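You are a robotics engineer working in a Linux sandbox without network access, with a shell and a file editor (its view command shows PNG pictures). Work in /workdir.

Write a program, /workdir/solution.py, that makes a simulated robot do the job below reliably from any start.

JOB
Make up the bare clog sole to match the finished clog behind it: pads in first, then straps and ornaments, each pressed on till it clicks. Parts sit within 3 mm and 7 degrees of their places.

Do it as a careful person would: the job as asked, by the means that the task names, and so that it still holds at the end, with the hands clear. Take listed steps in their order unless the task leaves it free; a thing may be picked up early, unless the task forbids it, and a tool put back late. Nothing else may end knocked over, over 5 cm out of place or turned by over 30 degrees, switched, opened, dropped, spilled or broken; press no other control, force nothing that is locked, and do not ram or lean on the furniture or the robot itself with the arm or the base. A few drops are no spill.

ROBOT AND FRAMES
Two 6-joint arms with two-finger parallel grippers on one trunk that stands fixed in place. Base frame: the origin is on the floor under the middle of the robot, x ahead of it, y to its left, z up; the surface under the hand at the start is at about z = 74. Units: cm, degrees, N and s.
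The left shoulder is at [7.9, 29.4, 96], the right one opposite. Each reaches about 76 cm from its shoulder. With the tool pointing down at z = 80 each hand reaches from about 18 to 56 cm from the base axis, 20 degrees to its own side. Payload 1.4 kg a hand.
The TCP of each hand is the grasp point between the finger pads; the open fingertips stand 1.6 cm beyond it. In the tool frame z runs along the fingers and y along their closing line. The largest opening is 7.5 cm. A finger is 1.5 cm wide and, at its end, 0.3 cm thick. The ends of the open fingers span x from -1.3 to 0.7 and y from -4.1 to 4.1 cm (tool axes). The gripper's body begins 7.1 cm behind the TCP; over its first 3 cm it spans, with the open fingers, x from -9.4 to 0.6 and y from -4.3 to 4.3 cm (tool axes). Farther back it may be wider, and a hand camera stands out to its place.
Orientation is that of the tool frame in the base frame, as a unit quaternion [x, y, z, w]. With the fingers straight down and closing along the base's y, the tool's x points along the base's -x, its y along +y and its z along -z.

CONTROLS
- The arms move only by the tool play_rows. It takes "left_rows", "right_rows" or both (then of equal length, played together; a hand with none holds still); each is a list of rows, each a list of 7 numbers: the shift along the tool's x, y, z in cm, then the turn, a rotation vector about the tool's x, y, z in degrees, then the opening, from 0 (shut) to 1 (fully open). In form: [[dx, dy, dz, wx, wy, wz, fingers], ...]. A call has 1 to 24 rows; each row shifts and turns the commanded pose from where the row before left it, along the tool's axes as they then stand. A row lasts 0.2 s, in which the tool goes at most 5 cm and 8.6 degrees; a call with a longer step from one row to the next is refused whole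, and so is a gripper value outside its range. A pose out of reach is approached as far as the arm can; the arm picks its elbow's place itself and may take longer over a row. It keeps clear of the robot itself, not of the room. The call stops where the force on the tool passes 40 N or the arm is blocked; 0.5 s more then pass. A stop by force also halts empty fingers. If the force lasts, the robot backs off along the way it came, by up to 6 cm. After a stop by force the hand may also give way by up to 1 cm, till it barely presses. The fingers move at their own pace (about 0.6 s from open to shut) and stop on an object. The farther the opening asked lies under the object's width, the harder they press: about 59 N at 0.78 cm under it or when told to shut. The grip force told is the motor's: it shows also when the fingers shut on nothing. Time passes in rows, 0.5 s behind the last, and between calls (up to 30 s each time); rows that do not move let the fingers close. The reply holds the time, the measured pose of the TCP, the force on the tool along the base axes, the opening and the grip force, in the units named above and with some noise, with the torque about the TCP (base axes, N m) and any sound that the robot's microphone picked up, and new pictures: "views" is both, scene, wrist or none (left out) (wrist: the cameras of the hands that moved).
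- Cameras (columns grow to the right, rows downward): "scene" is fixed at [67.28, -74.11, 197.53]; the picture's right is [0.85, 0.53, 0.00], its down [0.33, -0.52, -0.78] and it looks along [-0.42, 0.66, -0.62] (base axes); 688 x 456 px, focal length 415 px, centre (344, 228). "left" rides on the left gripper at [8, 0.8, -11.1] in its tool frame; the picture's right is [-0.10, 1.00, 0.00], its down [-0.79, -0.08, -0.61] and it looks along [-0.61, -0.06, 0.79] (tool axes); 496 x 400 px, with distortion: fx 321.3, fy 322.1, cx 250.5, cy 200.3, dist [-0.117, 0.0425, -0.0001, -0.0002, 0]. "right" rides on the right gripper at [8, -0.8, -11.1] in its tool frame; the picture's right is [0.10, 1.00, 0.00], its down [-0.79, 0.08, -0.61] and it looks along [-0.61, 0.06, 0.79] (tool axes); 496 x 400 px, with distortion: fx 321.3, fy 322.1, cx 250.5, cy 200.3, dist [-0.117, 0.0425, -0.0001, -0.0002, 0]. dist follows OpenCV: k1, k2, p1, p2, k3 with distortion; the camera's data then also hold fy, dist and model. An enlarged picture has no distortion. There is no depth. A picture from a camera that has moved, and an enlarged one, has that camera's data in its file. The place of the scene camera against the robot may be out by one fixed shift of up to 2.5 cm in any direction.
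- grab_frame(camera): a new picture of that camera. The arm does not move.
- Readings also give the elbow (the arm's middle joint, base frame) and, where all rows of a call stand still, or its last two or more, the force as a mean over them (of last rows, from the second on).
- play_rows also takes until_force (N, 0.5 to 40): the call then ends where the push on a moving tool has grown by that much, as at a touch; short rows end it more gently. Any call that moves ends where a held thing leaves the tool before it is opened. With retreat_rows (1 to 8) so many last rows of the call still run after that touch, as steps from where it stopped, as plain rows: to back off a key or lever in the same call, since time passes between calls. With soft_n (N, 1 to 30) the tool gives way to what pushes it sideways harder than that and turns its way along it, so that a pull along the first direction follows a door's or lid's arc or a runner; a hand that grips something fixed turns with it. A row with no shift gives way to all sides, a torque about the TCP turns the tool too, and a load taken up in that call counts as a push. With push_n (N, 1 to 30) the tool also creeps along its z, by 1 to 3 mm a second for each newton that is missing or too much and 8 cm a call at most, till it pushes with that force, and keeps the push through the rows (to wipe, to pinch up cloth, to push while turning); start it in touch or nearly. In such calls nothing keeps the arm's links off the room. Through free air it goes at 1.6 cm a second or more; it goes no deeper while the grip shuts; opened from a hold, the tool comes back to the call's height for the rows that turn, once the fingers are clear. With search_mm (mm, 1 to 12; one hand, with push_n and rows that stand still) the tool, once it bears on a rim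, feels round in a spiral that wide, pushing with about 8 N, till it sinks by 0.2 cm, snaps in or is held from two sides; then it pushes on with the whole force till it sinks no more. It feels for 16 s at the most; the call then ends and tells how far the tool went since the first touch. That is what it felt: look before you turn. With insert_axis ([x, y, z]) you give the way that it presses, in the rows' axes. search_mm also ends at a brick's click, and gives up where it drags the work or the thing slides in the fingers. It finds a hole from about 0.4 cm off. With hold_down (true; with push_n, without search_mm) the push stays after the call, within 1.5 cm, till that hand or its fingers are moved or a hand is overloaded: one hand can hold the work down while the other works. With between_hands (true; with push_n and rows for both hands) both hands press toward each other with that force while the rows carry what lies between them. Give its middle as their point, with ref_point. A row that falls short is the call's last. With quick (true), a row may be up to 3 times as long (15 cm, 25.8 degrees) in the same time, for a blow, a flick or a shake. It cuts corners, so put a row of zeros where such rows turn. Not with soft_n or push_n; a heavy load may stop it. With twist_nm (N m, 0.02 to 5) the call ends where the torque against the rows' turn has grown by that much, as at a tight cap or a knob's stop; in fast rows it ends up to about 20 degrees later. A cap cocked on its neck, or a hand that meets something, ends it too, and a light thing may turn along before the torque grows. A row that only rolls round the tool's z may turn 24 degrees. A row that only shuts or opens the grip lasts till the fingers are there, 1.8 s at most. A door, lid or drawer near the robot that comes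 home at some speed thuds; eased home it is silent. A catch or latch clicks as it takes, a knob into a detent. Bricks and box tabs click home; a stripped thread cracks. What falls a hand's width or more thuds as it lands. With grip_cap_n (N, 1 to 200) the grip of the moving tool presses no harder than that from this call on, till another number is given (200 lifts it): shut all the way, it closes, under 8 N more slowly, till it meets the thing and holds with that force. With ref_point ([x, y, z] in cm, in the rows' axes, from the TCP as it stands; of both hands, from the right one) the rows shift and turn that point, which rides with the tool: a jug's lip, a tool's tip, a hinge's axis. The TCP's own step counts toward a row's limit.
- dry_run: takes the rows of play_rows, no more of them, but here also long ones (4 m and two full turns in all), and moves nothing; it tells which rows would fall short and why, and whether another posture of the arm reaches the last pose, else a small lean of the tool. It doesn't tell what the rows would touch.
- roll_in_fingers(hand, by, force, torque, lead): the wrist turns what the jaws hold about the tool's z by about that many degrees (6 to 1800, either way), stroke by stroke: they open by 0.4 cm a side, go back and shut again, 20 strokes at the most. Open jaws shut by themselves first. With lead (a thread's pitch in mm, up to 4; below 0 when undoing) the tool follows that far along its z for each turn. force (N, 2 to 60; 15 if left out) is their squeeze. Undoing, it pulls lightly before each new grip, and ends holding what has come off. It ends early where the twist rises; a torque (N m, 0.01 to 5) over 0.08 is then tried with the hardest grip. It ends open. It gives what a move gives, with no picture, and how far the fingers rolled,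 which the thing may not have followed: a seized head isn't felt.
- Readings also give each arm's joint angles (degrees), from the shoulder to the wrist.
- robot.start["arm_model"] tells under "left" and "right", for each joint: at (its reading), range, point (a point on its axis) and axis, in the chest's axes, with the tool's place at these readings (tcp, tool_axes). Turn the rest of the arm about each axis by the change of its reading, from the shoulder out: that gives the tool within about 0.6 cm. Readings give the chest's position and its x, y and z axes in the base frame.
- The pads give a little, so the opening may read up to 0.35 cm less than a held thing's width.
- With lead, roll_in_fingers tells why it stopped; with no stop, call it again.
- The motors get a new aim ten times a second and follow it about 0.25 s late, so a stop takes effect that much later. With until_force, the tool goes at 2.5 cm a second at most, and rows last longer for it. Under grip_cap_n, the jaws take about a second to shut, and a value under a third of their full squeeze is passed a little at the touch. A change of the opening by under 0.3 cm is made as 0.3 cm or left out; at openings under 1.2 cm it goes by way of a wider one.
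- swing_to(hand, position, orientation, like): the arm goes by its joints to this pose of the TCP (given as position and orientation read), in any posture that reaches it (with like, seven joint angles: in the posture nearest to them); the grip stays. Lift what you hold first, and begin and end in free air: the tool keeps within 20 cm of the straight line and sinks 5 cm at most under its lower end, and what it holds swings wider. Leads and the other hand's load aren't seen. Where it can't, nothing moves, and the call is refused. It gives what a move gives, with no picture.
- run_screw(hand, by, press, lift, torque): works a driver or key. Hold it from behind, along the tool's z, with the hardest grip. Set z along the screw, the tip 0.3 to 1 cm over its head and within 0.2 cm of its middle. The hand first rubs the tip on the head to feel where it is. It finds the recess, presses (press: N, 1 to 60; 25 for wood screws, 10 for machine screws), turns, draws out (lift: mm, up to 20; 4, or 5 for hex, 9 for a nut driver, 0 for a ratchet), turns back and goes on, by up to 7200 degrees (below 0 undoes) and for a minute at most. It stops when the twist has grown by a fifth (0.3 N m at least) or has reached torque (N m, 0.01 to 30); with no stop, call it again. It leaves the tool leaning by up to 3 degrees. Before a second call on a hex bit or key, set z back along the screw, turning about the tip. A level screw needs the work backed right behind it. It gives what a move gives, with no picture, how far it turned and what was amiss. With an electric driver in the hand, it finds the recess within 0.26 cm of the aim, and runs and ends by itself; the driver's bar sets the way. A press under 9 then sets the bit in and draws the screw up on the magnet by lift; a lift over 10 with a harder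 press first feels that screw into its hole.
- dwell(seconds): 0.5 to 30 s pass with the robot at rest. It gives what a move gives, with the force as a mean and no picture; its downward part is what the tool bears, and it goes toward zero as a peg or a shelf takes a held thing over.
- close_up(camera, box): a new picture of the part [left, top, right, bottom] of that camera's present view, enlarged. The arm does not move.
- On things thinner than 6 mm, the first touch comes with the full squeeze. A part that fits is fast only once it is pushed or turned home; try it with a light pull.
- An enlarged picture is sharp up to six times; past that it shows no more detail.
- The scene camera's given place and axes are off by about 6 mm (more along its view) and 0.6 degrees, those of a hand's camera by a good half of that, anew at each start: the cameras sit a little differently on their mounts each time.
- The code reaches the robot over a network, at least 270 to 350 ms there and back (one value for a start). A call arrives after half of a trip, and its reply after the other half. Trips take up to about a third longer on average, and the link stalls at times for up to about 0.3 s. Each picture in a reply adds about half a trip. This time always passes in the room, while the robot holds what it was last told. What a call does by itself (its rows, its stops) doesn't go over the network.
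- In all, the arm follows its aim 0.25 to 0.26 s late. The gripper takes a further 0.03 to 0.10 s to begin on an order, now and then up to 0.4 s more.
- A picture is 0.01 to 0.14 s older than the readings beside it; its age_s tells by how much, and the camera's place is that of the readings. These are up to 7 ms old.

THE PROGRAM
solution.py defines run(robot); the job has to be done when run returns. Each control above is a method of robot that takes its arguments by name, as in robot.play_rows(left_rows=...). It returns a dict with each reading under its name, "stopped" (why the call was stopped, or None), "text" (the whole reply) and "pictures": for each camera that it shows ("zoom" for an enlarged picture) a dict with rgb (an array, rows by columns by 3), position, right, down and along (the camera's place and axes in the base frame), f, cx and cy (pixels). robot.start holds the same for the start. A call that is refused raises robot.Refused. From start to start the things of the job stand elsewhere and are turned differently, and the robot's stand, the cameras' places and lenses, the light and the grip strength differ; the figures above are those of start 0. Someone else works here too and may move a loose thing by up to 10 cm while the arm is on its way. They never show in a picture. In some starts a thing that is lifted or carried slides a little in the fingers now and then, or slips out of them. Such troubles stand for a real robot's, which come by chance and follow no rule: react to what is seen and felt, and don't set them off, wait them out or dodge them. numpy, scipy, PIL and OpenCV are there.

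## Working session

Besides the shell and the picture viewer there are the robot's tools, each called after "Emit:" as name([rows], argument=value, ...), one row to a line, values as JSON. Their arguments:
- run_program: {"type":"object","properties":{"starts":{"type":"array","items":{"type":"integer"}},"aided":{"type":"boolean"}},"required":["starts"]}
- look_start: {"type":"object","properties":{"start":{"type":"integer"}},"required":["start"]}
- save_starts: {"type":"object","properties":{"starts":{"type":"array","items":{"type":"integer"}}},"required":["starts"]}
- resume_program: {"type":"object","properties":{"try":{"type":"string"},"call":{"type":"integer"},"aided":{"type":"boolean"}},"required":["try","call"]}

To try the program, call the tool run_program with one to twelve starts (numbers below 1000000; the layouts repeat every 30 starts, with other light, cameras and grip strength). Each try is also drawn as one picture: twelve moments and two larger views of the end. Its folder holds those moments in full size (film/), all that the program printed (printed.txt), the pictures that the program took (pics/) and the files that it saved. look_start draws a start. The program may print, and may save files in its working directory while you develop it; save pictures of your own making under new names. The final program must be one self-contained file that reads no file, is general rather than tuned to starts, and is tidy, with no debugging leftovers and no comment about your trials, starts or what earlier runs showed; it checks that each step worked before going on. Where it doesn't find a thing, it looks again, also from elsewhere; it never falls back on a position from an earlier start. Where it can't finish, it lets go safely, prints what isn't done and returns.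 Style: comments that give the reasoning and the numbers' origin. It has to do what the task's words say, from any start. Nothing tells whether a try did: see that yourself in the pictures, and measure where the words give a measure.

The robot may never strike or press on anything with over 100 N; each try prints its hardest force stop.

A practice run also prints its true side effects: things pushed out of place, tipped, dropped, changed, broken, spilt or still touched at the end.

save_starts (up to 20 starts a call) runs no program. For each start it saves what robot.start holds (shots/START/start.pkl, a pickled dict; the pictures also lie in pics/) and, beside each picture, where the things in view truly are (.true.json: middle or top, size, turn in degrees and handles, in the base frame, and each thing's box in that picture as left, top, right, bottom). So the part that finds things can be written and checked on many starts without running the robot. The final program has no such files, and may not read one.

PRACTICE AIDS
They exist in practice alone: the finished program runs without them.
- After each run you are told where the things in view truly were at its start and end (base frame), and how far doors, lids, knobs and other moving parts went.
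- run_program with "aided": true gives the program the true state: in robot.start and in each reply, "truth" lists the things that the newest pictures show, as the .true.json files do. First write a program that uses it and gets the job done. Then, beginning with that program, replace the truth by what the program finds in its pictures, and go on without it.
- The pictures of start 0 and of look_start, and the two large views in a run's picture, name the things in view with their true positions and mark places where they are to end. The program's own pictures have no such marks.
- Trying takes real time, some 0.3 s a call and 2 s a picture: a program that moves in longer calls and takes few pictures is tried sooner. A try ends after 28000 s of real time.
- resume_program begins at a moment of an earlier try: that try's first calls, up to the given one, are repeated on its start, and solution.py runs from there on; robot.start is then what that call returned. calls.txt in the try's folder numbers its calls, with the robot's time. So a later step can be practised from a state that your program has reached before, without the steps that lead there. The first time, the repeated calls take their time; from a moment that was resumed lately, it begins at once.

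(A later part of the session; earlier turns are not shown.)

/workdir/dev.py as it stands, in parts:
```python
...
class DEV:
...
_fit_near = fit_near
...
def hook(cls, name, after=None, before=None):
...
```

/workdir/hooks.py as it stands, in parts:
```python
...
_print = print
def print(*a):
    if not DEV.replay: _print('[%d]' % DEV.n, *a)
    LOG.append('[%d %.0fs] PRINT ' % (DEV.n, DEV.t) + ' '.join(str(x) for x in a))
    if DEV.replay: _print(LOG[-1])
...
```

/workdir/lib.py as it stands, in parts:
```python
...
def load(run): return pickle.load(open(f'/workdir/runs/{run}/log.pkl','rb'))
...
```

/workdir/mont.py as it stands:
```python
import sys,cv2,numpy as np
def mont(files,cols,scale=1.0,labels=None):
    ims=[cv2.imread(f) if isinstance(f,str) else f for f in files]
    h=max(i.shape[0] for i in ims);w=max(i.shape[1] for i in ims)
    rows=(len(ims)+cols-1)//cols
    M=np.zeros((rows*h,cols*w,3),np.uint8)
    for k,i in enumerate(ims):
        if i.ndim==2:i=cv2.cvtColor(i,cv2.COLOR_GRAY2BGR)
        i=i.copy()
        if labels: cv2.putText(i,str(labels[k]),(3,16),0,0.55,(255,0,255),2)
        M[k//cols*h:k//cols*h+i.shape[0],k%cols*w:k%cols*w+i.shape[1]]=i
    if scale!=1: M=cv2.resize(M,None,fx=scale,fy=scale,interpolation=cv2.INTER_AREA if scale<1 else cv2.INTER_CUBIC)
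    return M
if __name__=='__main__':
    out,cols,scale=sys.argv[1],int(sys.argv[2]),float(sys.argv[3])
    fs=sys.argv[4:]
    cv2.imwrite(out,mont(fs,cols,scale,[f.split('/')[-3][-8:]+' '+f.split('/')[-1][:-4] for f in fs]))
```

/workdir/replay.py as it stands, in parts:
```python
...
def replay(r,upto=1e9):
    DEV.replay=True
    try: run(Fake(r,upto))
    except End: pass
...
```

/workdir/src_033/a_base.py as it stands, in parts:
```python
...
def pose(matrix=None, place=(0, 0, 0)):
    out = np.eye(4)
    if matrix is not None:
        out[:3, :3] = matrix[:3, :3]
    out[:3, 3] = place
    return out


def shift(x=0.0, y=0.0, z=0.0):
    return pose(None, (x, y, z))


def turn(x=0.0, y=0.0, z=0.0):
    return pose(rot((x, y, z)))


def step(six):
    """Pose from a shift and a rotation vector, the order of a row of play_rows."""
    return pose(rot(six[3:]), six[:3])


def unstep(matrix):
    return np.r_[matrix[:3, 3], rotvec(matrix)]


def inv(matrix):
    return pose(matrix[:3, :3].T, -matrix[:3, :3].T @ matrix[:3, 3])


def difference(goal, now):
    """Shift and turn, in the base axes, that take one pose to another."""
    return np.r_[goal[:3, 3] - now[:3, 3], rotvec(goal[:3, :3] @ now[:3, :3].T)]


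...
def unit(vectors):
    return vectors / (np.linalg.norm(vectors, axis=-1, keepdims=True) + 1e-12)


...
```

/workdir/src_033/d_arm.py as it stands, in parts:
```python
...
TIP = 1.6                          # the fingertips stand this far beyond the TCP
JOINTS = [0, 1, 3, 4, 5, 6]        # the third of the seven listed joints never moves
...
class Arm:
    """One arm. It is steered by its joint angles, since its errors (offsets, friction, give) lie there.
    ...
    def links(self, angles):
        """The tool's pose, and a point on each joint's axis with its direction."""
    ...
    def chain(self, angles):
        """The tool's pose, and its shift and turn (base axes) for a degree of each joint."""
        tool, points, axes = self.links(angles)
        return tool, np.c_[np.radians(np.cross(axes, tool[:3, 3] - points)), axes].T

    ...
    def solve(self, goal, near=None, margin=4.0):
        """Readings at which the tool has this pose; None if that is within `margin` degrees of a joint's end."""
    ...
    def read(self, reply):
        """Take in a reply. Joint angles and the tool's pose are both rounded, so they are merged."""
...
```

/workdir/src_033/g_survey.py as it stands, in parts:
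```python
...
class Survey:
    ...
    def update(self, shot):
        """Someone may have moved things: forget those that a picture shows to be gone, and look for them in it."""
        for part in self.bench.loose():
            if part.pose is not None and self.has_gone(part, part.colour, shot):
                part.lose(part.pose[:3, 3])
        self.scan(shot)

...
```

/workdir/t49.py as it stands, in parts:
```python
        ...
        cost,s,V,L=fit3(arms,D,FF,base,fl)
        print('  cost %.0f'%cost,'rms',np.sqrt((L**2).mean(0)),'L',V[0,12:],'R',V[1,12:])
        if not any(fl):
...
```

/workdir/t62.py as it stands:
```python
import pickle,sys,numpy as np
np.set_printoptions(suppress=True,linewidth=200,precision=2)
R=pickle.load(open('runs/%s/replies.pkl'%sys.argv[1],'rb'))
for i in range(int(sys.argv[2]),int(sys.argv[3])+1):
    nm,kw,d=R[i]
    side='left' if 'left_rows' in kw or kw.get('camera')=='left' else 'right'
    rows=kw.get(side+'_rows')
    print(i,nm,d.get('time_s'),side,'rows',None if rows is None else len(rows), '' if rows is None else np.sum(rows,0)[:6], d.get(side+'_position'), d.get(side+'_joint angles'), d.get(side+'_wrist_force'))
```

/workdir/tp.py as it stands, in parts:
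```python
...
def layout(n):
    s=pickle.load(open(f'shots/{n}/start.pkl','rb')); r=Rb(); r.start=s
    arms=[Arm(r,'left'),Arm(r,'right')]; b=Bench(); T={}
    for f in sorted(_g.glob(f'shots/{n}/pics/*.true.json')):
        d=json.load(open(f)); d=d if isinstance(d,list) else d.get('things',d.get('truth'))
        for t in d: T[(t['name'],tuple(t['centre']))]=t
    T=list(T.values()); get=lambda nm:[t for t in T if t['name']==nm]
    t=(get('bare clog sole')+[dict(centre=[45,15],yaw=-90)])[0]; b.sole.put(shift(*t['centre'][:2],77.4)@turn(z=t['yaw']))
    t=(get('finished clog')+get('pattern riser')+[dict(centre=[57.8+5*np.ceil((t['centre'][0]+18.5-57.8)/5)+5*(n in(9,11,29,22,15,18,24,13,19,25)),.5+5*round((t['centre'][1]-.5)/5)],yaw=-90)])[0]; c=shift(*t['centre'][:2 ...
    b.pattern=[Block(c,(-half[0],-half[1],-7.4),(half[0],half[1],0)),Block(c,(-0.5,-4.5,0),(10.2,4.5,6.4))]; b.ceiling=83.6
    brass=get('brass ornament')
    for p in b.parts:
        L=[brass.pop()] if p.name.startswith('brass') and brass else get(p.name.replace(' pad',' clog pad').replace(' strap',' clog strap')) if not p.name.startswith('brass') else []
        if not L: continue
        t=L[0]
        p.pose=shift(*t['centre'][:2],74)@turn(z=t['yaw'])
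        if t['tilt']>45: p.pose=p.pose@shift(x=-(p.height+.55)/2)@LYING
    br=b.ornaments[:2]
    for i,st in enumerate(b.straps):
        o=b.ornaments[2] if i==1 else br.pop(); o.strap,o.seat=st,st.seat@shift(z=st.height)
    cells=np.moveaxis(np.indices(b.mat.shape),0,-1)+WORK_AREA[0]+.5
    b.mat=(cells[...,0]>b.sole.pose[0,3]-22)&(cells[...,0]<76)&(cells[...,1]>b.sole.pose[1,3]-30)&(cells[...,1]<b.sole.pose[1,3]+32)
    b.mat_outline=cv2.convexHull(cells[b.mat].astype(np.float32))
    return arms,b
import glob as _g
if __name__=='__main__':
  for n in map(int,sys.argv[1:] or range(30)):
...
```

```bash
cd /workdir && cat > t73.py <<'EOF'
import pickle,sys,re,glob,numpy as np
np.set_printoptions(suppress=True,linewidth=200,precision=2)
rows=[]
for d in sorted(glob.glob('runs/033_*')+glob.glob('runs/030_*')+glob.glob('runs/029_*')):
    try: R=pickle.load(open(d+'/replies.pkl','rb'))
    except Exception: continue
    cal={}
    pts=[]
    for l in open(d+'/log.txt'):
        m=re.match(r'\[(\d+) \S+\s+(left|right) \[([^\]]*)\]',l)
        if m: cal[m.group(2)]=np.array(m.group(3).split(),float)
        m=re.match(r'\[(\d+) \S+\s+sole \[([^\]]*)\].*score (\S+) vs truth \[([^\]]*)\]',l)
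        if m and float(m.group(3))>0.75:
            n=int(m.group(1))
            while R[n][0]!='play_rows': n-=1
            side='left' if 'left_rows' in R[n][1] else 'right'
            q=np.array(R[n][2][side+'_joint angles']); p=np.array(m.group(2).split(),float); e=np.array(m.group(4).split(),float)
            pts.append((side,n,q,p,e))
    for side in('left','right'):
        P=[x for x in pts if x[0]==side]
        if len(P)<5: continue
        base=np.median([x[4] for x in P if x[2][3]>55] or [np.zeros(3)],0)
        for _,n,q,p,e in P:
            if q[3]<45:
                r=p[:2]-(6,30 if side=='left' else -30); r/=np.linalg.norm(r)
                e=e-base
                rows.append((d[5:],side[0],n,q[3],e[:2]@r,e[0]*-r[1]+e[1]*r[0],e[2],cal[side]))
import collections
by=collections.defaultdict(list)
for r in rows: by[r[0],r[1]].append(r)
for k,v in by.items():
    if min(x[3] for x in v)<36:
        print(k,v[0][7]); 
        v.sort(key=lambda x:x[3])
        print('   ',' '.join('%.0f:%.1f/%.1f/%.1f'%x[3:7] for x in v[::max(1,len(v)//12)]))
EOF
python3 t73.py; python3 t62.py 033_start51 917 932
```

```text
('029_start36', 'l') [-0.75  0.58  0.17  2.22  0.62  0.73]
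    28:0.4/0.1/0.2 32:0.2/-0.1/0.1 40:0.1/-0.0/0.1 42:-0.1/0.0/-0.1
('029_start37', 'l') [-0.51  1.19 -1.78  4.89 -0.72 -1.72]
    35:0.2/-0.2/0.2 36:0.1/-0.0/0.1 38:0.2/-0.2/0.3 40:0.0/-0.0/0.1 40:0.1/-0.2/0.1 43:0.0/0.1/0.1 43:0.1/0.0/0.2 43:0.1/-0.0/0.1 44:0.1/-0.1/0.1 44:0.1/-0.1/0.1 45:0.1/0.3/0.2
('029_start37', 'r') [-0.46  0.77 -0.1  -1.03  0.87 -3.86]
    28:-0.3/-0.5/0.1 35:-0.4/-0.4/-0.0 35:-0.3/-0.4/0.0 36:-0.3/-0.4/-0.0 36:-0.3/-0.5/0.0 36:-0.3/-0.5/0.1 37:-0.4/-0.5/-0.1 37:-0.3/-0.4/-0.0 37:-0.4/-0.4/-0.0 37:-0.3/-0.4/0.0 37:-0.3/-0.4/-0.0 38:-0.3/-0.5/-0.0 38:-0.3/-0.4/-0.0 41:-0.4/-0.4/-0.0 42:-0.4/-0.4/-0.1 42:-0.4/-0.5/-0.0 43:-0.4/-0.4/-0.1
('029_start40', 'l') [-0.34  0.56 -0.33  3.74  1.05  2.52]
    33:0.1/-0.1/0.2 34:0.3/0.1/0.1 37:0.3/-0.1/0.1 37:0.2/-0.0/0.2 43:0.1/0.1/0.1
('029_start44', 'l') [-0.42  0.33  0.18 -0.01 -0.39 -2.58]
    17:0.2/0.1/0.1 37:0.1/0.0/0.0 40:0.1/0.1/0.1 41:0.2/0.2/-0.0 42:-0.2/0.1/-0.1 42:0.1/0.0/0.1 44:0.1/-0.1/0.1
('030_start48', 'l') [ 0.38  0.21  0.11 -1.03  2.06  0.15]
    34:0.0/0.2/0.1 36:0.1/0.1/-0.0 38:0.1/0.2/0.1 39:-0.1/0.1/0.1 40:-0.1/0.1/0.1 41:-0.0/0.1/0.0
('030_start51', 'l') [-0.41  0.26 -0.98 -4.18 -2.44  1.95]
    26:1.1/0.2/0.5 30:0.8/-0.2/0.3 31:0.7/0.1/0.3 33:0.2/0.2/0.1 35:0.6/-0.1/0.2 35:0.2/0.1/0.0 36:0.5/0.0/0.1 36:0.4/-0.1/0.2 37:0.4/0.1/0.1 38:0.4/-0.1/0.1 38:0.5/0.0/0.1 39:0.4/0.0/0.1 39:0.4/-0.1/0.1 40:0.4/-0.1/0.1 40:0.2/0.1/0.1 42:0.2/-0.0/0.1 42:0.2/-0.1/0.1 43:0.2/-0.1/0.1 43:0.2/-0.1/0.1
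('030_start53', 'l') [-0.66  0.34 -0.08  3.95  0.2   1.92]
    32:0.3/0.0/0.1 40:0.3/0.0/0.1 43:0.0/0.1/0.0 45:0.2/0.0/0.1 45:0.2/-0.0/0.1
('030_start57', 'r') [-1.32  1.35 -0.62  2.53 -2.43  2.03]
    31:0.1/-0.0/0.0 36:0.2/-0.1/0.1
('030_start59', 'l') [-0.66  0.23  0.19 -3.79 -1.39  1.13]
    35:0.3/-0.1/0.1 43:0.1/-0.0/0.1 44:0.1/-0.0/0.0
('033_start30', 'l') [-1.18 -0.31  0.89 -0.41 -2.57 -0.03]
    29:0.1/0.2/0.0 32:0.1/-0.0/0.0 34:0.2/-0.0/-0.0 38:0.1/-0.0/0.0 41:0.1/0.0/0.0
('033_start32', 'l') [-0.63  0.11  0.19 -1.65 -0.47 -4.81]
    35:0.2/0.0/0.0 39:0.0/0.0/-0.0 41:0.1/0.0/0.1 42:0.2/0.0/0.1 42:0.1/-0.0/-0.0 43:0.1/-0.2/-0.0 43:-0.0/0.0/-0.1 44:0.0/0.0/0.0 45:0.1/-0.1/0.0
('033_start33', 'l') [-0.33  0.25  0.12 -2.56  1.52 -1.75]
    33:0.2/-0.1/-0.0 38:0.2/-0.0/0.1 41:0.1/-0.0/0.0 42:0.1/0.0/0.0
('033_start42', 'l') [-0.34  0.13  0.39 -3.51  2.34  2.02]
    34:0.3/-0.0/0.1 36:0.3/-0.1/0.1 37:0.2/-0.0/0.1 38:0.2/-0.1/0.1 38:0.3/-0.0/0.1 41:0.1/-0.0/0.0 43:0.1/-0.0/-0.0 43:0.1/-0.0/0.1 44:0.1/-0.0/0.1 44:0.2/-0.0/0.0 45:0.2/-0.1/0.0
('033_start51', 'l') [-0.41  0.22 -0.92 -4.19 -2.43  1.89]
    21:2.1/-0.5/0.5 25:1.2/0.2/0.4 26:1.2/0.2/0.4 27:1.1/-0.3/0.3 29:0.9/0.3/0.3 31:0.6/0.2/0.2 33:0.6/-0.2/0.3 33:0.9/-0.2/0.2 33:0.5/-0.2/0.3 34:0.5/-0.0/0.2 38:0.2/0.1/0.0 39:0.1/0.1/0.0 41:0.3/-0.1/-0.0 42:0.1/0.0/0.1 44:0.2/-0.0/0.2
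917 play_rows 1333.2 left rows 2 [ 0.  0.  0. -0. -0.  0.] [58.48, 12.91, 89.16] [29.1, 64.8, 0.0, 33.2, 77.8, 114.6, -112.1] [-0.4, 0.2, -0.3]
918 close_up None left rows None  None None None
919 play_rows 1335.4 left rows 3 [ 0.3   0.13  2.16  0.55 -1.95 -0.38] [58.96, 13.69, 86.47] [27.9, 70.6, 0.0, 27.2, 80.2, 113.7, -112.9] [3.3, -1.8, -0.7]
920 play_rows 1336.6 left rows 2 [ 0.  0.  0.  0.  0. -0.] [59.15, 13.58, 86.61] [27.9, 70.5, 0.0, 27.2, 79.7, 113.7, -112.9] [4.4, -2.9, 0.5]
921 play_rows 1338.2 left rows 3 [-0.87  0.91  2.15  0.14 -0.02  0.3 ] [60.0, 13.06, 85.44] [28.0, 72.6, 0.0, 25.9, 77.1, 113.7, -112.9] [2.0, -0.9, 0.8]
922 play_rows 1339.4 left rows 2 [ 0.  0.  0. -0. -0.  0.] [59.99, 13.06, 85.42] [28.0, 72.6, 0.0, 25.9, 77.1, 113.7, -112.9] [0.0, -1.4, 0.4]
923 close_up None left rows None  None None None
924 play_rows 1341.1 left rows 1 [ 0.07  0.17  0.17 -0.42 -0.08  0.03] [59.6, 13.29, 84.07] [28.0, 76.1, 0.0, 21.7, 80.2, 113.7, -112.9] [-1.4, -0.7, -0.8]
925 play_rows 1342.1 left rows 1 [ 0.27  0.18 -0.32 -0.79  0.09 -0.28] [60.1, 13.03, 84.55] [27.9, 75.7, 0.0, 21.4, 79.1, 113.5, -113.4] [3.4, -2.9, -0.4]
926 play_rows 1343.2 left rows 1 [-0.19  0.04  0.44  0.14 -0.22 -0.02] [60.64, 12.72, 85.49] [27.9, 73.2, 0.0, 24.6, 76.0, 113.5, -113.4] [2.8, -2.4, 1.5]
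927 play_rows 1344.2 left rows 1 [-0.11 -0.14  0.11  0.4  -0.24  0.18] [60.16, 12.95, 84.72] [27.9, 73.1, 0.0, 26.2, 76.0, 113.1, -113.4] [-2.5, 1.7, -0.2]
928 play_rows 1345.2 left rows 1 [-0.15 -0.06  0.34  0.39 -0.07  0.13] [59.91, 13.12, 83.79] [27.8, 77.1, 0.0, 20.1, 80.1, 113.1, -113.5] [1.1, -1.4, 0.0]
929 play_rows 1346.4 left rows 2 [ 0.  0.  0.  0.  0. -0.] [60.75, 12.64, 83.96] [27.9, 76.7, 0.0, 20.8, 77.0, 113.1, -113.5] [4.4, -2.7, 0.9]
930 close_up None left rows None  None None None
931 play_rows 1348.3 left rows 2 [ 0.  0.  0.  0.  0. -0.] [60.76, 12.64, 83.96] [27.9, 76.7, 0.0, 20.8, 77.0, 113.1, -113.5] [4.2, -2.2, 0.4]
932 play_rows 1350.2 left rows 4 [ 2.6   1.11 -4.55 -6.25  2.71 -2.92] [61.85, 12.18, 90.18] [27.7, 67.3, 0.0, 26.9, 72.7, 112.9, -113.7] [-4.9, 1.6, 0.2]
```

```bash
cd /workdir; cat t63.py | head -30; cat lib.py
```

```text
import io,contextlib,sys
run_,b=sys.argv[1],int(sys.argv[2]); sys.argv=['x']
src=open('replay.py').read().split("if __name__")[0]; exec(src)
S=[]
def aft(r,arms,sightings,ff):
    for shot,fit in sightings:
        S.append('%s %s q %s'%(shot.arm.side[0],unstep(inv(r[0])@shot.camera@fit.pose),shot.joints))
hook(globals(),'calibrate',aft)
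def aft2(r,arm,*x,**k):
    S.append('      %d %s q %s raw %s aim-q %s'%(DEV.n,sys._getframe(2).f_code.co_name[:5],arm.q,np.array(r[arm.side+'_joint angles'])[JOINTS]-arm.q,(arm.aim-arm.q)))
hook(Arm,'play',aft2)
with contextlib.redirect_stdout(io.StringIO()): replay(run_,b)
_print('\n'.join(S))
import glob as _g
for _f in sorted(_g.glob('/workdir/src/*.py')): exec(compile(open(_f).read(),_f,'exec'),globals())
import pickle,json,time,sys
from mont import mont
np.set_printoptions(suppress=True,linewidth=200,precision=3)
def load(run): return pickle.load(open(f'/workdir/runs/{run}/log.pkl','rb'))
def camT(p): return pose(nearest_rotation(np.array([p['right'],p['down'],p['along']]).T),p['position'])
def bgr(i): return np.ascontiguousarray(np.clip(i[...,::-1],0,255).astype(np.uint8))
def overlay(view,model,M,hidden=None,im=None,reach=2):
    im=bgr(view.rgb) if im is None else im; c=Cues(view,view.blank() if hidden is None else hidden,reach); model.look_for(c,M)
    if len(c.rows):
        R=c.rows; u=view.project(apply(M,R[:,:3])); miss=abs(((u-R[:,3:5])*R[:,5:7]).sum(1))
        for q,m in zip(u,miss): cv2.circle(im,(int(q[0]*16),int(q[1]*16)),14,(0,255,0) if m<1.3 else (255,0,255),-1,cv2.LINE_AA,4)
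    return im
```

View /workdir/v/a.png

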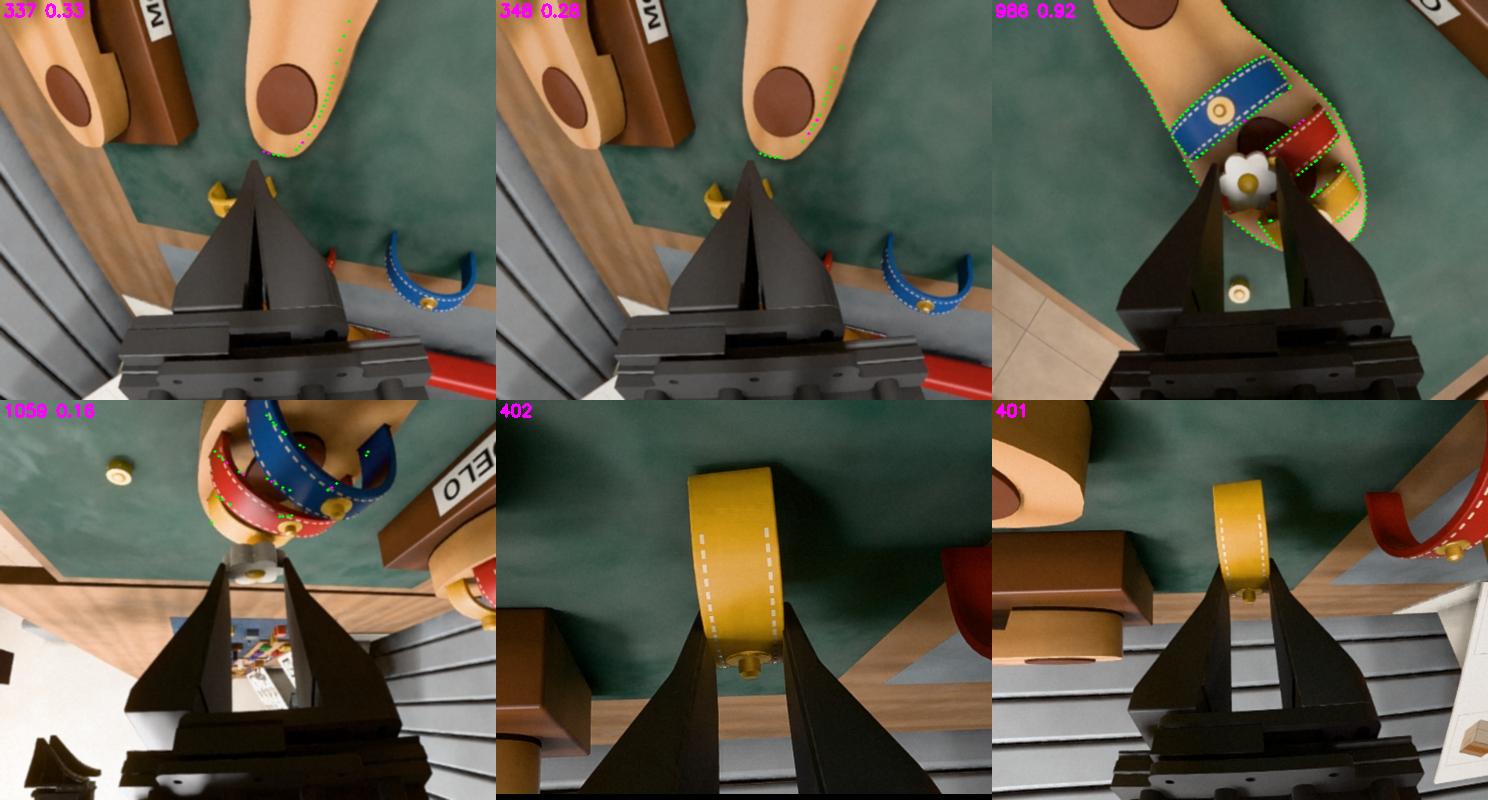

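```bash
cd /workdir && mkdir -p sight && cat > t74.py <<'EOF'
import io,contextlib,sys
run_=sys.argv[1]; sys.argv=['x']
exec(open('replay.py').read().split("if __name__")[0])
OUT=[]; FF=[]
_fn=fit_near
def fit_near(thing,shot,place,spread,reaches,others=()):
    f=_fit_near(thing,shot,place,spread,reaches,others)
    if DEV.job and thing is DEV.job.bench.sole and f.score>0.8 and f.count>120:
        t=DEV.truth.get('bare clog sole')
        # refit with a weak prior
        g=_fit_near(thing,shot,f.place,(3,3,5,5),(3,2,2),others); DEV.lastfit=f
        OUT.append(dict(n=DEV.n,side=shot.arm.side,q=shot.joints.copy(),seen=g.pose,score=g.score,count=g.count,truth=t and (t[0]['centre'],t[0]['yaw']),load=shot.arm.load,held=shot.part is not None,zoom=shot.view.k1==0))
    return f
hook(globals(),'calibrate',lambda r,arms,s,ff: FF.extend((a.side,f.pose) for a,f in ff) or setattr(DEV,'ncal',DEV.n))
with contextlib.redirect_stdout(io.StringIO()): replay(run_)
arms={a.side:{k:v for k,v in vars(a).items() if k not in('robot','part')} for a in DEV.job.arms}
pickle.dump((OUT,FF,arms,DEV.ncal),open('sight/%s.pkl'%run_,'wb')); _print(run_,len(OUT),DEV.n)
EOF
ls runs | grep ^033 | xargs -P2 -n1 python3 t74.py
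```

```text
033_start31 81 619
033_start30 71 705
033_start33 72 621
033_start32 76 779
033_start34 74 679
033_start35 72 633
033_start41 75 631
033_start42 65 598
033_start47 71 601
033_start46 71 699
033_start52 69 721
033_start51 106 1275
```

```bash
cd /workdir && cat > t75.py <<'EOF'
exec(open('lib.py').read())
def get(run_,side):
    OUT,FF,arms,ncal=pickle.load(open('sight/%s.pkl'%run_,'rb'))
    a=Arm.__new__(Arm); a.__dict__.update(arms[side])
    S=[];last=None
    for o in OUT:
        if o['side']==side and o['truth'] and abs(o['load'])<2.5 and (last is None or np.abs(o['q']-last).max()>1): S.append(o); last=o['q']
    return a,S,[p for s,p in FF if s==side],ncal
def mA(a,q,v):
    T=a.chain(q+v[:6])[0]; T[:3,3]+=v[6:9]+(a.chain(a.first)[0]-a.chain(a.first+v[:6])[0])[:3,3]; return T
def mC(a,q,v):
    T=a.chain(q+v[:6])[0]; P=a.chain(q)[0][:3,3]; T[:3,3]=P+v[6:9]+v[9]*(T[:3,3]-P); return T
def mB(a,q,v):
    J=a.chain(q)[1][:3]; e=J@v[:6]*(1-v[9])-v[6:9]; J3=J[:,:3]
    d=-J3.T@np.linalg.solve(J3@J3.T+1e-6*np.eye(3),e)
    return a.chain(q+v[:6]+np.r_[d,0,0,0])[0]
def mB6(a,q,v):
    T,J=a.chain(q); D=J@v[:6]; D[:3]=D[:3]*v[9]+v[6:9]
    return a.chain(q+np.linalg.solve(J,D))[0]
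def fitm(a,S,FF,m,extra=(0.5,),show=False,only=None):
    spread=np.r_[np.repeat([0.8,2.5,0.45],3),extra,np.repeat([.35,.4],3),.5]
    noise=np.array([0.05,0.05,0.05,0.17,0.17,0.12])
    def res(x,S):
        v=x*spread; mount=a.given_mount@step(v[-7:-1])
        out=[]
        for o in S:
            c,yaw=o['truth']; sole=shift(c[0],c[1],77.4)@turn(z=S[0]['truth'][1]+v[-1] if abs(yaw-S[0]['truth'][1])<1.5 else yaw)
            P=m(a,o['q'],v)@mount@o['seen']; out.append(difference(P,sole)/noise)
        return out,[unstep(shift(z=-TIP)@mount@p@shift(z=TIP))/(0.015,0.015,0.015,0.5,0.5,0.3) for p in FF]
    def f(x):
        o,g=res(x,S if only is None else only); return np.concatenate(o+g+[x])
    r=least_squares(f,np.zeros(len(spread)),loss='soft_l1',f_scale=2,max_nfev=20)
    R=np.array(res(r.x,S)[0])*noise
    return r.cost,R,r.x*spread
if __name__=='__main__':
  for run_ in sys.argv[1:]:
    a,S,FF,ncal=get('033_start'+run_,'left')
    for nm,m in(('A',mA),('C',mC),('B',mB),('B6',mB6)):
        c,R,v=fitm(a,S,FF,m); print(run_,len(S),nm,'cost %.0f'%c,'rms',np.sqrt((R**2).mean(0)).round(2),'max %.2f'%np.linalg.norm(R[:,:3],axis=1).max(),v[:10].round(2))
EOF
(python3 t75.py 51 42 > v/o1.txt &  python3 t75.py 46 33 > v/o2.txt; wait); cat v/o1.txt v/o2.txt
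```

```text
51 78 A cost 788 rms [0.25 0.15 0.11 0.15 0.24 0.15] max 1.44 [-1.47  2.19 -4.6  -2.45 -2.54  2.63 -0.81  1.6   0.51  0.  ]
51 78 C cost 787 rms [0.25 0.14 0.11 0.16 0.24 0.15] max 1.42 [-1.6   2.65 -5.39 -2.17 -2.6   2.32 -3.12 -0.06 -0.05  0.88]
51 78 B cost 1796 rms [0.26 0.12 0.18 0.45 1.13 0.47] max 1.45 [ -2.08  -2.16   4.38 -11.27  -2.72   2.06  -1.92  -0.18   0.23   0.5 ]
51 78 B6 cost 961 rms [0.36 0.2  0.16 0.15 0.32 0.16] max 2.77 [-1.13 -0.46  1.88 -6.05 -2.34  2.23 -1.9  -0.18  0.66  0.96]
42 46 A cost 125 rms [0.05 0.06 0.04 0.23 0.16 0.07] max 0.17 [ 0.58  0.32 -0.82 -2.5   2.25  1.91 -0.06 -0.58 -0.02  0.  ]
42 46 C cost 118 rms [0.05 0.04 0.04 0.23 0.16 0.07] max 0.16 [ 0.2   0.6  -1.05 -2.59  2.31  2.06 -1.37 -0.39  0.14  0.8 ]
42 46 B cost 356 rms [0.08 0.05 0.12 0.31 0.48 0.18] max 0.42 [ 1.91 -1.47  2.78 -5.18  2.42  2.21 -0.61  0.35  0.17  0.67]
42 46 B6 cost 118 rms [0.05 0.04 0.05 0.24 0.16 0.07] max 0.18 [ 0.48  0.15  0.01 -3.15  2.33  2.14 -1.25 -0.27  0.29  0.91]
46 47 A cost 183 rms [0.05 0.07 0.06 0.25 0.28 0.09] max 0.23 [-0.26  0.08  0.2  -1.43  0.05  2.5  -0.1   0.14 -0.13 -0.  ]
46 47 C cost 181 rms [0.05 0.07 0.06 0.24 0.27 0.09] max 0.21 [-0.25  0.24  0.14 -1.56  0.07  2.71 -0.44 -0.01  0.08  0.74]
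46 47 B cost 223 rms [0.07 0.07 0.08 0.26 0.31 0.09] max 0.36 [ 0.3  -0.2   1.05 -1.77  0.12  2.77 -0.08  0.05  0.13  0.75]
46 47 B6 cost 182 rms [0.05 0.07 0.06 0.24 0.27 0.09] max 0.22 [-0.22  0.23  0.17 -1.57  0.08  2.72 -0.42  0.    0.09  0.74]
33 51 A cost 147 rms [0.04 0.05 0.05 0.19 0.23 0.11] max 0.16 [ 0.61  0.19 -0.32 -2.1   1.5  -1.74 -0.06 -0.29 -0.01 -0.  ]
33 51 C cost 145 rms [0.05 0.04 0.04 0.19 0.23 0.1 ] max 0.17 [ 0.32  0.39 -0.53 -2.11  1.52 -1.96 -0.98 -0.39  0.16  0.83]
33 51 B cost 270 rms [0.05 0.04 0.11 0.23 0.32 0.16] max 0.40 [ 1.43 -1.3   2.04 -3.84  1.43 -1.83 -0.53  0.19  0.03  0.73]
33 51 B6 cost 148 rms [0.05 0.04 0.05 0.19 0.23 0.1 ] max 0.17 [ 0.64  0.23 -0.16 -2.3   1.54 -1.88 -0.89 -0.2   0.22  0.88]
```

```bash
cd /workdir && cat > t76.py <<'EOF'
exec(open('t75.py').read().split("if __name__")[0])
for run_ in sys.argv[1:]:
    a,S,FF,ncal=get('033_start'+run_,'left')
    c,R,v=fitm(a,S,FF,mA,only=[o for o in S if o['q'][2]>50]); print(v.round(2), 'foot', (v[6:9]+(a.chain(a.first)[0]-a.chain(a.first+v[:6])[0])[:3,3]).round(2))
    mount=a.given_mount@step(v[-7:-1])
    for o,r in sorted(zip(S,R),key=lambda x:x[0]['q'][2])[:22]:
        q=o['q']; c,yaw=o['truth']; sole=shift(c[0],c[1],77.4)@turn(z=S[0]['truth'][1]+v[-1] if abs(yaw-S[0]['truth'][1])<1.5 else yaw)
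        true=sole@inv(o['seen'])@inv(mount); d=difference(true,mA(a,q,v)); _,pts,ax=a.links(q); u=unit(pts[3]-pts[1]); w=np.cross(u,ax[1])
        B=np.array([u,ax[1],w]); print(o['n'],q.round(0),'pos',(B@d[:3]).round(2),'rot',(B@d[3:]).round(2),o['count'])
print([np.linalg.norm(p-q_).round(1) for p,q_ in zip(pts,pts[1:])],np.array(ax).round(2))
EOF
python3 t76.py 51
```

```text
[-1.21  0.99 -1.27 -4.47 -2.5   2.24 -0.68  1.17  0.2  -0.   -0.22  0.08 -0.25 -0.24 -0.07  0.35  0.77] foot [-2.73  0.02  0.42]
931 [  28.   77.   21.   77.  113. -113.] pos [-2.07 -0.11 -0.06] rot [0.14 0.14 0.07] 190
980 [  28.   74.   24.   82.  114. -113.] pos [-0.84 -0.06  0.42] rot [ 0.55 -1.28  0.55] 179
333 [  7.  63.  25.  82.  93. -50.] pos [-1.26 -0.19  0.01] rot [0.02 0.02 0.06] 238
986 [  28.   74.   26.   79.  114. -113.] pos [-1.23 -0.11 -0.04] rot [ 0.41 -0.11  0.03] 195
405 [13. 60. 26. 86. 92. -3.] pos [-0.83 -0.09  0.02] rot [-0.   -0.28  0.03] 208
923 [  28.   73.   26.   77.  114. -113.] pos [-1.34 -0.08 -0.09] rot [ 0.18 -0.01  0.01] 183
344 [ 10.  67.  26.  75.  94. -72.] pos [-1.14 -0.18  0.06] rot [0.28 0.4  0.02] 158
920 [  28.   71.   27.   80.  114. -113.] pos [-1.04 -0.09 -0.08] rot [ 0.29 -0.04  0.01] 177
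386 [  8.  61.  27.  81.  93. -50.] pos [-1.11 -0.17  0.07] rot [ 0.08 -0.13  0.06] 262
186 [ 22.  65.  30.  74.  94. -49.] pos [-0.94 -0.02 -0.04] rot [0.08 0.01 0.  ] 192
350 [13. 56. 33. 82. 93. -3.] pos [-0.52 -0.11 -0.03] rot [ 0.03 -0.01 -0.03] 272
978 [  29.   67.   33.   78.  114. -112.] pos [-0.47 -0.04 -0.13] rot [0.48 0.01 0.57] 181
870 [  28.   65.   33.   75.  115. -112.] pos [-0.63 -0.03 -0.1 ] rot [ 0.3  -0.15  0.02] 155
984 [  28.   70.   33.   74.  114. -113.] pos [-0.85 -0.12 -0.02] rot [ 0.37 -0.21  0.  ] 185
355 [ 10.  63.  33.  72.  94. -73.] pos [-0.53 -0.16  0.09] rot [ 0.22  0.23 -0.03] 156
918 [  29.   65.   33.   78.  115. -112.] pos [-0.52 -0.05 -0.13] rot [ 0.39 -0.02  0.04] 168
817 [  28.   65.   33.   75.  114. -113.] pos [-0.75 -0.02 -0.05] rot [ 0.33 -0.23  0.03] 168
217 [ 21.  58.  34.  77.  93. -50.] pos [-0.53 -0.09 -0.03] rot [ 0.16 -0.02 -0.06] 214
214 [15. 62. 35. 72. 91. 44.] pos [-0.68 -0.04 -0.01] rot [ 0.12 -0.08 -0.06] 303
162 [19. 66. 38. 56. 93. -1.] pos [-0.28 -0.17 -0.02] rot [ 0.09  0.05 -0.2 ] 244
552 [14. 61. 39. 60. 90. -4.] pos [-0.26 -0.08 -0.01] rot [ 0.18 -0.02  0.11] 142
989 [12. 50. 39. 77. 92. -3.] pos [-0.13 -0.02  0.04] rot [-0.24  0.17  0.01] 187
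[np.float64(4.6), np.float64(26.4), np.float64(25.2), np.float64(8.4), np.float64(5.3)] [[ 0.    0.   -1.  ]
 [ 0.22  0.98  0.  ]
 [ 0.22  0.98 -0.  ]
 [ 0.22  0.98 -0.  ]
 [ 0.95 -0.21  0.23]
 [-0.23  0.02  0.97]]
```

```bash
cd /workdir && cat > t77.py <<'EOF'
exec(open('t75.py').read().split("if __name__")[0])
a,S,FF,ncal=get('033_start51','left')
R=pickle.load(open('runs/033_start51/replies.pkl','rb'))
for n in (400,401,917,920,924,925,926,927,928,929,931):
    r=R[n][2]; q=np.array(r['left_joint angles'])[JOINTS]
    told=pose(Rotation.from_quat(r['left_orientation']).as_matrix(),r['left_position'])
    print(n,q,difference(told,a.chain(q)[0]).round(2),r['left_elbow'],a.links(q)[1][2].round(2))
def foot(a,v): return v[6:9]+(a.chain(a.first)[0]-a.chain(a.first+v[:6])[0])[:3,3]
def mD(a,q,v):
    T,J=a.chain(q+v[:6]); return a.chain(q+v[:6]+np.linalg.solve(J,np.r_[foot(a,v),0,0,0]))[0]
def mE(a,q,v):
    T,J=a.chain(q); return a.chain(q+v[:6]+np.linalg.solve(J,np.r_[foot(a,v),0,0,0]))[0]
def mF(a,q,v):
    T=mA(a,q,v); _,pts,ax=a.links(q+v[:6]); u=unit(pts[3]-pts[1]); h=np.radians(q[2]+v[2])/2
    T[:3,3]-=u*(1+v[9])*(foot(a,v)@u)**2*np.cos(h)/(103.2*np.sin(h)**2); return T
for run_ in sys.argv[1:]:
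    a,S,FF,ncal=get('033_start'+run_,'left')
    for nm,m in(('D',mD),('E',mE),('F',mF)):
        c,R,v=fitm(a,S,FF,m); print(run_,len(S),nm,'cost %.0f'%c,'rms',np.sqrt((R**2).mean(0)).round(2),'max %.2f'%np.linalg.norm(R[:,:3],axis=1).max(),v[:10].round(2),foot(a,v).round(2))
EOF
(python3 t77.py 51 > v/o1.txt &  python3 t77.py 42 33 |tail -6 > v/o2.txt; wait); cat v/o1.txt v/o2.txt
```

```text
400 [-3.6 81.3 23.4 45.6 97.1  3.7] [-0.04 -0.01 -0.08  0.04  0.1   0.01] [33.99, 31.71, 99.99] [ 34.06  31.75 100.  ]
401 [-3.6 81.  22.2 45.4 97.1  3.7] [-0.03 -0.01 -0.02 -0.04  0.01  0.02] [33.99, 31.8, 100.1] [ 34.03  31.75 100.14]
917 [  29.1   64.8   33.2   77.8  114.6 -112.1] [-0.02 -0.01  0.03  0.03 -0.1  -0.05] [28.6, 17.41, 107.3] [ 28.63  17.4  107.25]
920 [  27.9   70.5   27.2   79.7  113.7 -112.9] [-0.01 -0.02  0.03 -0.05  0.01  0.07] [29.68, 17.4, 104.8] [ 29.77  17.41 104.82]
924 [  28.    76.1   21.7   80.2  113.7 -112.9] [ 0.    0.03  0.03 -0.   -0.    0.04] [30.38, 17.0, 102.39] [ 30.4   17.02 102.35]
925 [  27.9   75.7   21.4   79.1  113.5 -113.4] [-0.04  0.02 -0.03 -0.04  0.04 -0.04] [30.4, 17.09, 102.5] [ 30.38  17.08 102.53]
926 [  27.9   73.2   24.6   76.   113.5 -113.4] [-0.03 -0.01 -0.04 -0.02  0.03 -0.02] [30.1, 17.19, 103.6] [ 30.11  17.23 103.64]
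927 [  27.9   73.1   26.2   76.   113.1 -113.4] [-0.03  0.08 -0.03  0.07  0.04  0.02] [30.08, 17.31, 103.7] [ 30.1   17.23 103.68]
928 [  27.8   77.1   20.1   80.1  113.1 -113.5] [-0.01 -0.    0.01 -0.04  0.04  0.01] [30.49, 17.0, 101.91] [ 30.54  17.05 101.9 ]
929 [  27.9   76.7   20.8   77.   113.1 -113.5] [-0.02  0.08 -0.02  0.03  0.08  0.11] [30.51, 17.11, 102.08] [ 30.48  17.03 102.08]
931 [  27.9   76.7   20.8   77.   113.1 -113.5] [-0.01  0.08 -0.02  0.03  0.08  0.11] [30.51, 17.11, 102.08] [ 30.48  17.03 102.08]
51 78 D cost 756 rms [0.23 0.14 0.14 0.16 0.25 0.15] max 1.43 [-1.19 -0.57  2.09 -6.3  -2.44  2.13 -0.74  0.5  -0.26 -0.  ] [-2.17 -0.2   0.69]
51 78 E cost 955 rms [0.36 0.2  0.16 0.15 0.33 0.16] max 2.79 [-1.12 -0.46  1.89 -6.04 -2.34  2.12 -0.54  0.52 -0.24 -0.  ] [-1.96 -0.18  0.66]
51 78 F cost 388 rms [0.11 0.07 0.09 0.18 0.23 0.16] max 0.80 [-1.13  0.82 -1.13 -4.52 -2.47  2.2  -0.47  1.12  0.18  0.46] [-2.5   0.01  0.39]
42 46 D cost 110 rms [0.04 0.04 0.05 0.23 0.16 0.07] max 0.15 [ 0.75  0.08  0.07 -3.18  2.26  2.05 -0.02 -0.53 -0.04  0.  ] [-1.29 -0.02  0.29]
42 46 E cost 116 rms [0.04 0.05 0.05 0.24 0.16 0.07] max 0.18 [ 0.78  0.07  0.05 -3.12  2.28  2.05 -0.02 -0.52 -0.04  0.  ] [-1.27 -0.02  0.27]
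42 46 F cost 113 rms [0.04 0.05 0.04 0.23 0.16 0.07] max 0.16 [ 1.24  0.12 -0.23 -2.91  2.26  1.99 -0.03 -0.35 -0.05  0.55] [-1.19  0.37  0.16]
33 51 D cost 144 rms [0.05 0.05 0.05 0.19 0.23 0.1 ] max 0.16 [ 1.1   0.12 -0.02 -2.34  1.5  -1.77 -0.02 -0.12 -0.01 -0.  ] [-0.87  0.22  0.22]
33 51 E cost 147 rms [0.05 0.05 0.05 0.19 0.23 0.1 ] max 0.16 [ 1.05  0.11 -0.03 -2.3   1.5  -1.75 -0.02 -0.15 -0.01  0.  ] [-0.88  0.16  0.21]
33 51 F cost 146 rms [0.05 0.05 0.05 0.19 0.23 0.1 ] max 0.16 [ 1.05  0.14 -0.19 -2.18  1.5  -1.74 -0.04 -0.13 -0.02  0.14] [-0.9   0.19  0.15]
```

```bash
cd /workdir && sed -i "s#sorted(_g.glob('/workdir/src/\*.py'))#sorted(_g.glob('/workdir/%s/*.py'%__import__('os').environ.get('SRC','src')))#" lib.py && head -3 lib.py && grep -n "lift_off\|gauge" src_030/*.py | head -3; for r in 51 53 59 57 48; do echo 030_start$r; done | SRC=src_030 xargs -P2 -n1 python3 t74.py 2>&1 | tail -8
```

```text
import glob as _g
for _f in sorted(_g.glob('/workdir/%s/*.py'%__import__('os').environ.get('SRC','src'))): exec(compile(open(_f).read(),_f,'exec'),globals())
import pickle,json,time,sys
src_030/h_job.py:137:            self.lift_off(arm, grasp)
src_030/h_job.py:141:    def lift_off(self, arm, grasp):
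src_030/h_job.py:225:            self.lift_off(arm, move.grasp)
030_start53 63 608
030_start51 58 839
030_start59 63 593
030_start57 61 621
030_start48 64 609
```

```bash
cd /workdir && cat > t78.py <<'EOF'
exec(open('t75.py').read().split("if __name__")[0])
def foot(a,v): return v[6:9]+(a.chain(a.first)[0]-a.chain(a.first+v[:6])[0])[:3,3]
def mk(k):
  def mF(a,q,v):
    T=mA(a,q,v); _,pts,ax=a.links(q+v[:6]); u=unit(pts[3]-pts[1]); h=np.radians(q[2]+v[2])/2
    T[:3,3]-=u*k*(foot(a,v)@u)**2*np.cos(h)/(103.2*np.sin(h)**2); return T
  return mF
for run_ in sys.argv[1:]:
  for side in('left','right'):
    a,S,FF,ncal=get(run_,side)
    if len(S)<20: continue
    for k in (0,1,1.5,2):
        c,R,v=fitm(a,S,FF,mk(k),only=[o for o in S if o['n']<=ncal]); lo=np.array([o['q'][2]<42 for o in S]); e=np.linalg.norm(R[:,:3],axis=1)
        print(run_,side,len(S),lo.sum(),'k',k,'rms all %.2f'%np.sqrt((e**2).mean()),'low %.2f max %.2f'%(np.sqrt((e[lo]**2).mean()),e.max()),v[:6].round(1),foot(a,v).round(2))
EOF
(python3 t78.py 033_start51 030_start53 030_start57 > v/o1.txt &  python3 t78.py 033_start42 030_start51 030_start59 > v/o2.txt; wait); cat v/o1.txt v/o2.txt
```

```text
033_start51 left 78 26 k 0 rms all 0.64 low 1.05 max 2.37 [-0.6  0.4 -1.  -4.3 -2.5  1.8] [-2.43  0.44  0.15]
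033_start51 left 78 26 k 1 rms all 0.33 low 0.52 max 1.06 [-0.5  0.3 -0.4 -4.8 -2.5  1.8] [-2.29  0.54  0.37]
033_start51 left 78 26 k 1.5 rms all 0.23 low 0.34 max 0.54 [-0.4  0.3 -0.2 -5.  -2.5  1.8] [-2.23  0.59  0.45]
033_start51 left 78 26 k 2 rms all 0.19 low 0.26 max 0.81 [-0.4  0.2 -0.  -5.1 -2.5  1.8] [-2.18  0.64  0.53]
030_start53 left 48 1 k 0 rms all 0.14 low 0.31 max 0.31 [-0.4  0.3  0.1  3.8  0.2  1.9] [ 1.43 -0.28 -0.07]
030_start53 left 48 1 k 1 rms all 0.13 low 0.21 max 0.21 [-0.3  0.3  0.3  3.6  0.2  1.9] [ 1.47 -0.27 -0.01]
030_start53 left 48 1 k 1.5 rms all 0.12 low 0.15 max 0.22 [-0.3  0.3  0.4  3.6  0.2  1.9] [ 1.49 -0.26  0.03]
030_start53 left 48 1 k 2 rms all 0.13 low 0.09 max 0.23 [-0.3  0.2  0.4  3.5  0.2  1.9] [ 1.51 -0.24  0.06]
030_start57 left 37 2 k 0 rms all 0.14 low 0.17 max 0.26 [-0.5  0.1  0.4 -1.5 -1.6  2.3] [-0.49  0.28  0.27]
030_start57 left 37 2 k 1 rms all 0.14 low 0.17 max 0.26 [-0.5  0.1  0.4 -1.5 -1.6  2.3] [-0.48  0.28  0.27]
030_start57 left 37 2 k 1.5 rms all 0.14 low 0.16 max 0.26 [-0.5  0.1  0.4 -1.5 -1.6  2.3] [-0.48  0.29  0.27]
030_start57 left 37 2 k 2 rms all 0.14 low 0.16 max 0.26 [-0.5  0.1  0.4 -1.5 -1.6  2.3] [-0.47  0.29  0.27]
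033_start42 left 46 7 k 0 rms all 0.12 low 0.21 max 0.25 [ 0.6  0.2  0.4 -3.5  2.3  2. ] [-1.39 -0.12  0.48]
033_start42 left 46 7 k 1 rms all 0.10 low 0.16 max 0.20 [ 0.6  0.1  0.5 -3.6  2.3  2. ] [-1.36 -0.13  0.51]
033_start42 left 46 7 k 1.5 rms all 0.10 low 0.14 max 0.18 [ 0.6  0.1  0.5 -3.6  2.3  2. ] [-1.35 -0.13  0.52]
033_start42 left 46 7 k 2 rms all 0.10 low 0.13 max 0.17 [ 0.6  0.1  0.6 -3.7  2.3  2. ] [-1.34 -0.13  0.54]
030_start51 left 46 14 k 0 rms all 0.45 low 0.74 max 1.35 [-0.6  0.4 -1.  -4.3 -2.5  1.8] [-2.44  0.46  0.15]
030_start51 left 46 14 k 1 rms all 0.25 low 0.39 max 0.70 [-0.5  0.3 -0.4 -4.8 -2.5  1.8] [-2.3   0.55  0.37]
030_start51 left 46 14 k 1.5 rms all 0.18 low 0.26 max 0.47 [-0.5  0.3 -0.2 -5.  -2.5  1.8] [-2.23  0.6   0.46]
030_start51 left 46 14 k 2 rms all 0.15 low 0.17 max 0.29 [-0.4  0.2  0.  -5.2 -2.5  1.8] [-2.18  0.64  0.53]
030_start59 left 43 1 k 0 rms all 0.10 low 0.30 max 0.30 [ 0.1  0.2  0.1 -3.7 -1.4  1.1] [-1.42  0.58  0.38]
030_start59 left 43 1 k 1 rms all 0.10 low 0.19 max 0.20 [ 0.1  0.2  0.3 -3.9 -1.4  1.1] [-1.39  0.57  0.44]
030_start59 left 43 1 k 1.5 rms all 0.10 low 0.15 max 0.20 [ 0.1  0.2  0.4 -3.9 -1.4  1.1] [-1.37  0.56  0.47]
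030_start59 left 43 1 k 2 rms all 0.11 low 0.12 max 0.21 [ 0.1  0.2  0.4 -4.  -1.4  1.1] [-1.36  0.56  0.5 ]
```

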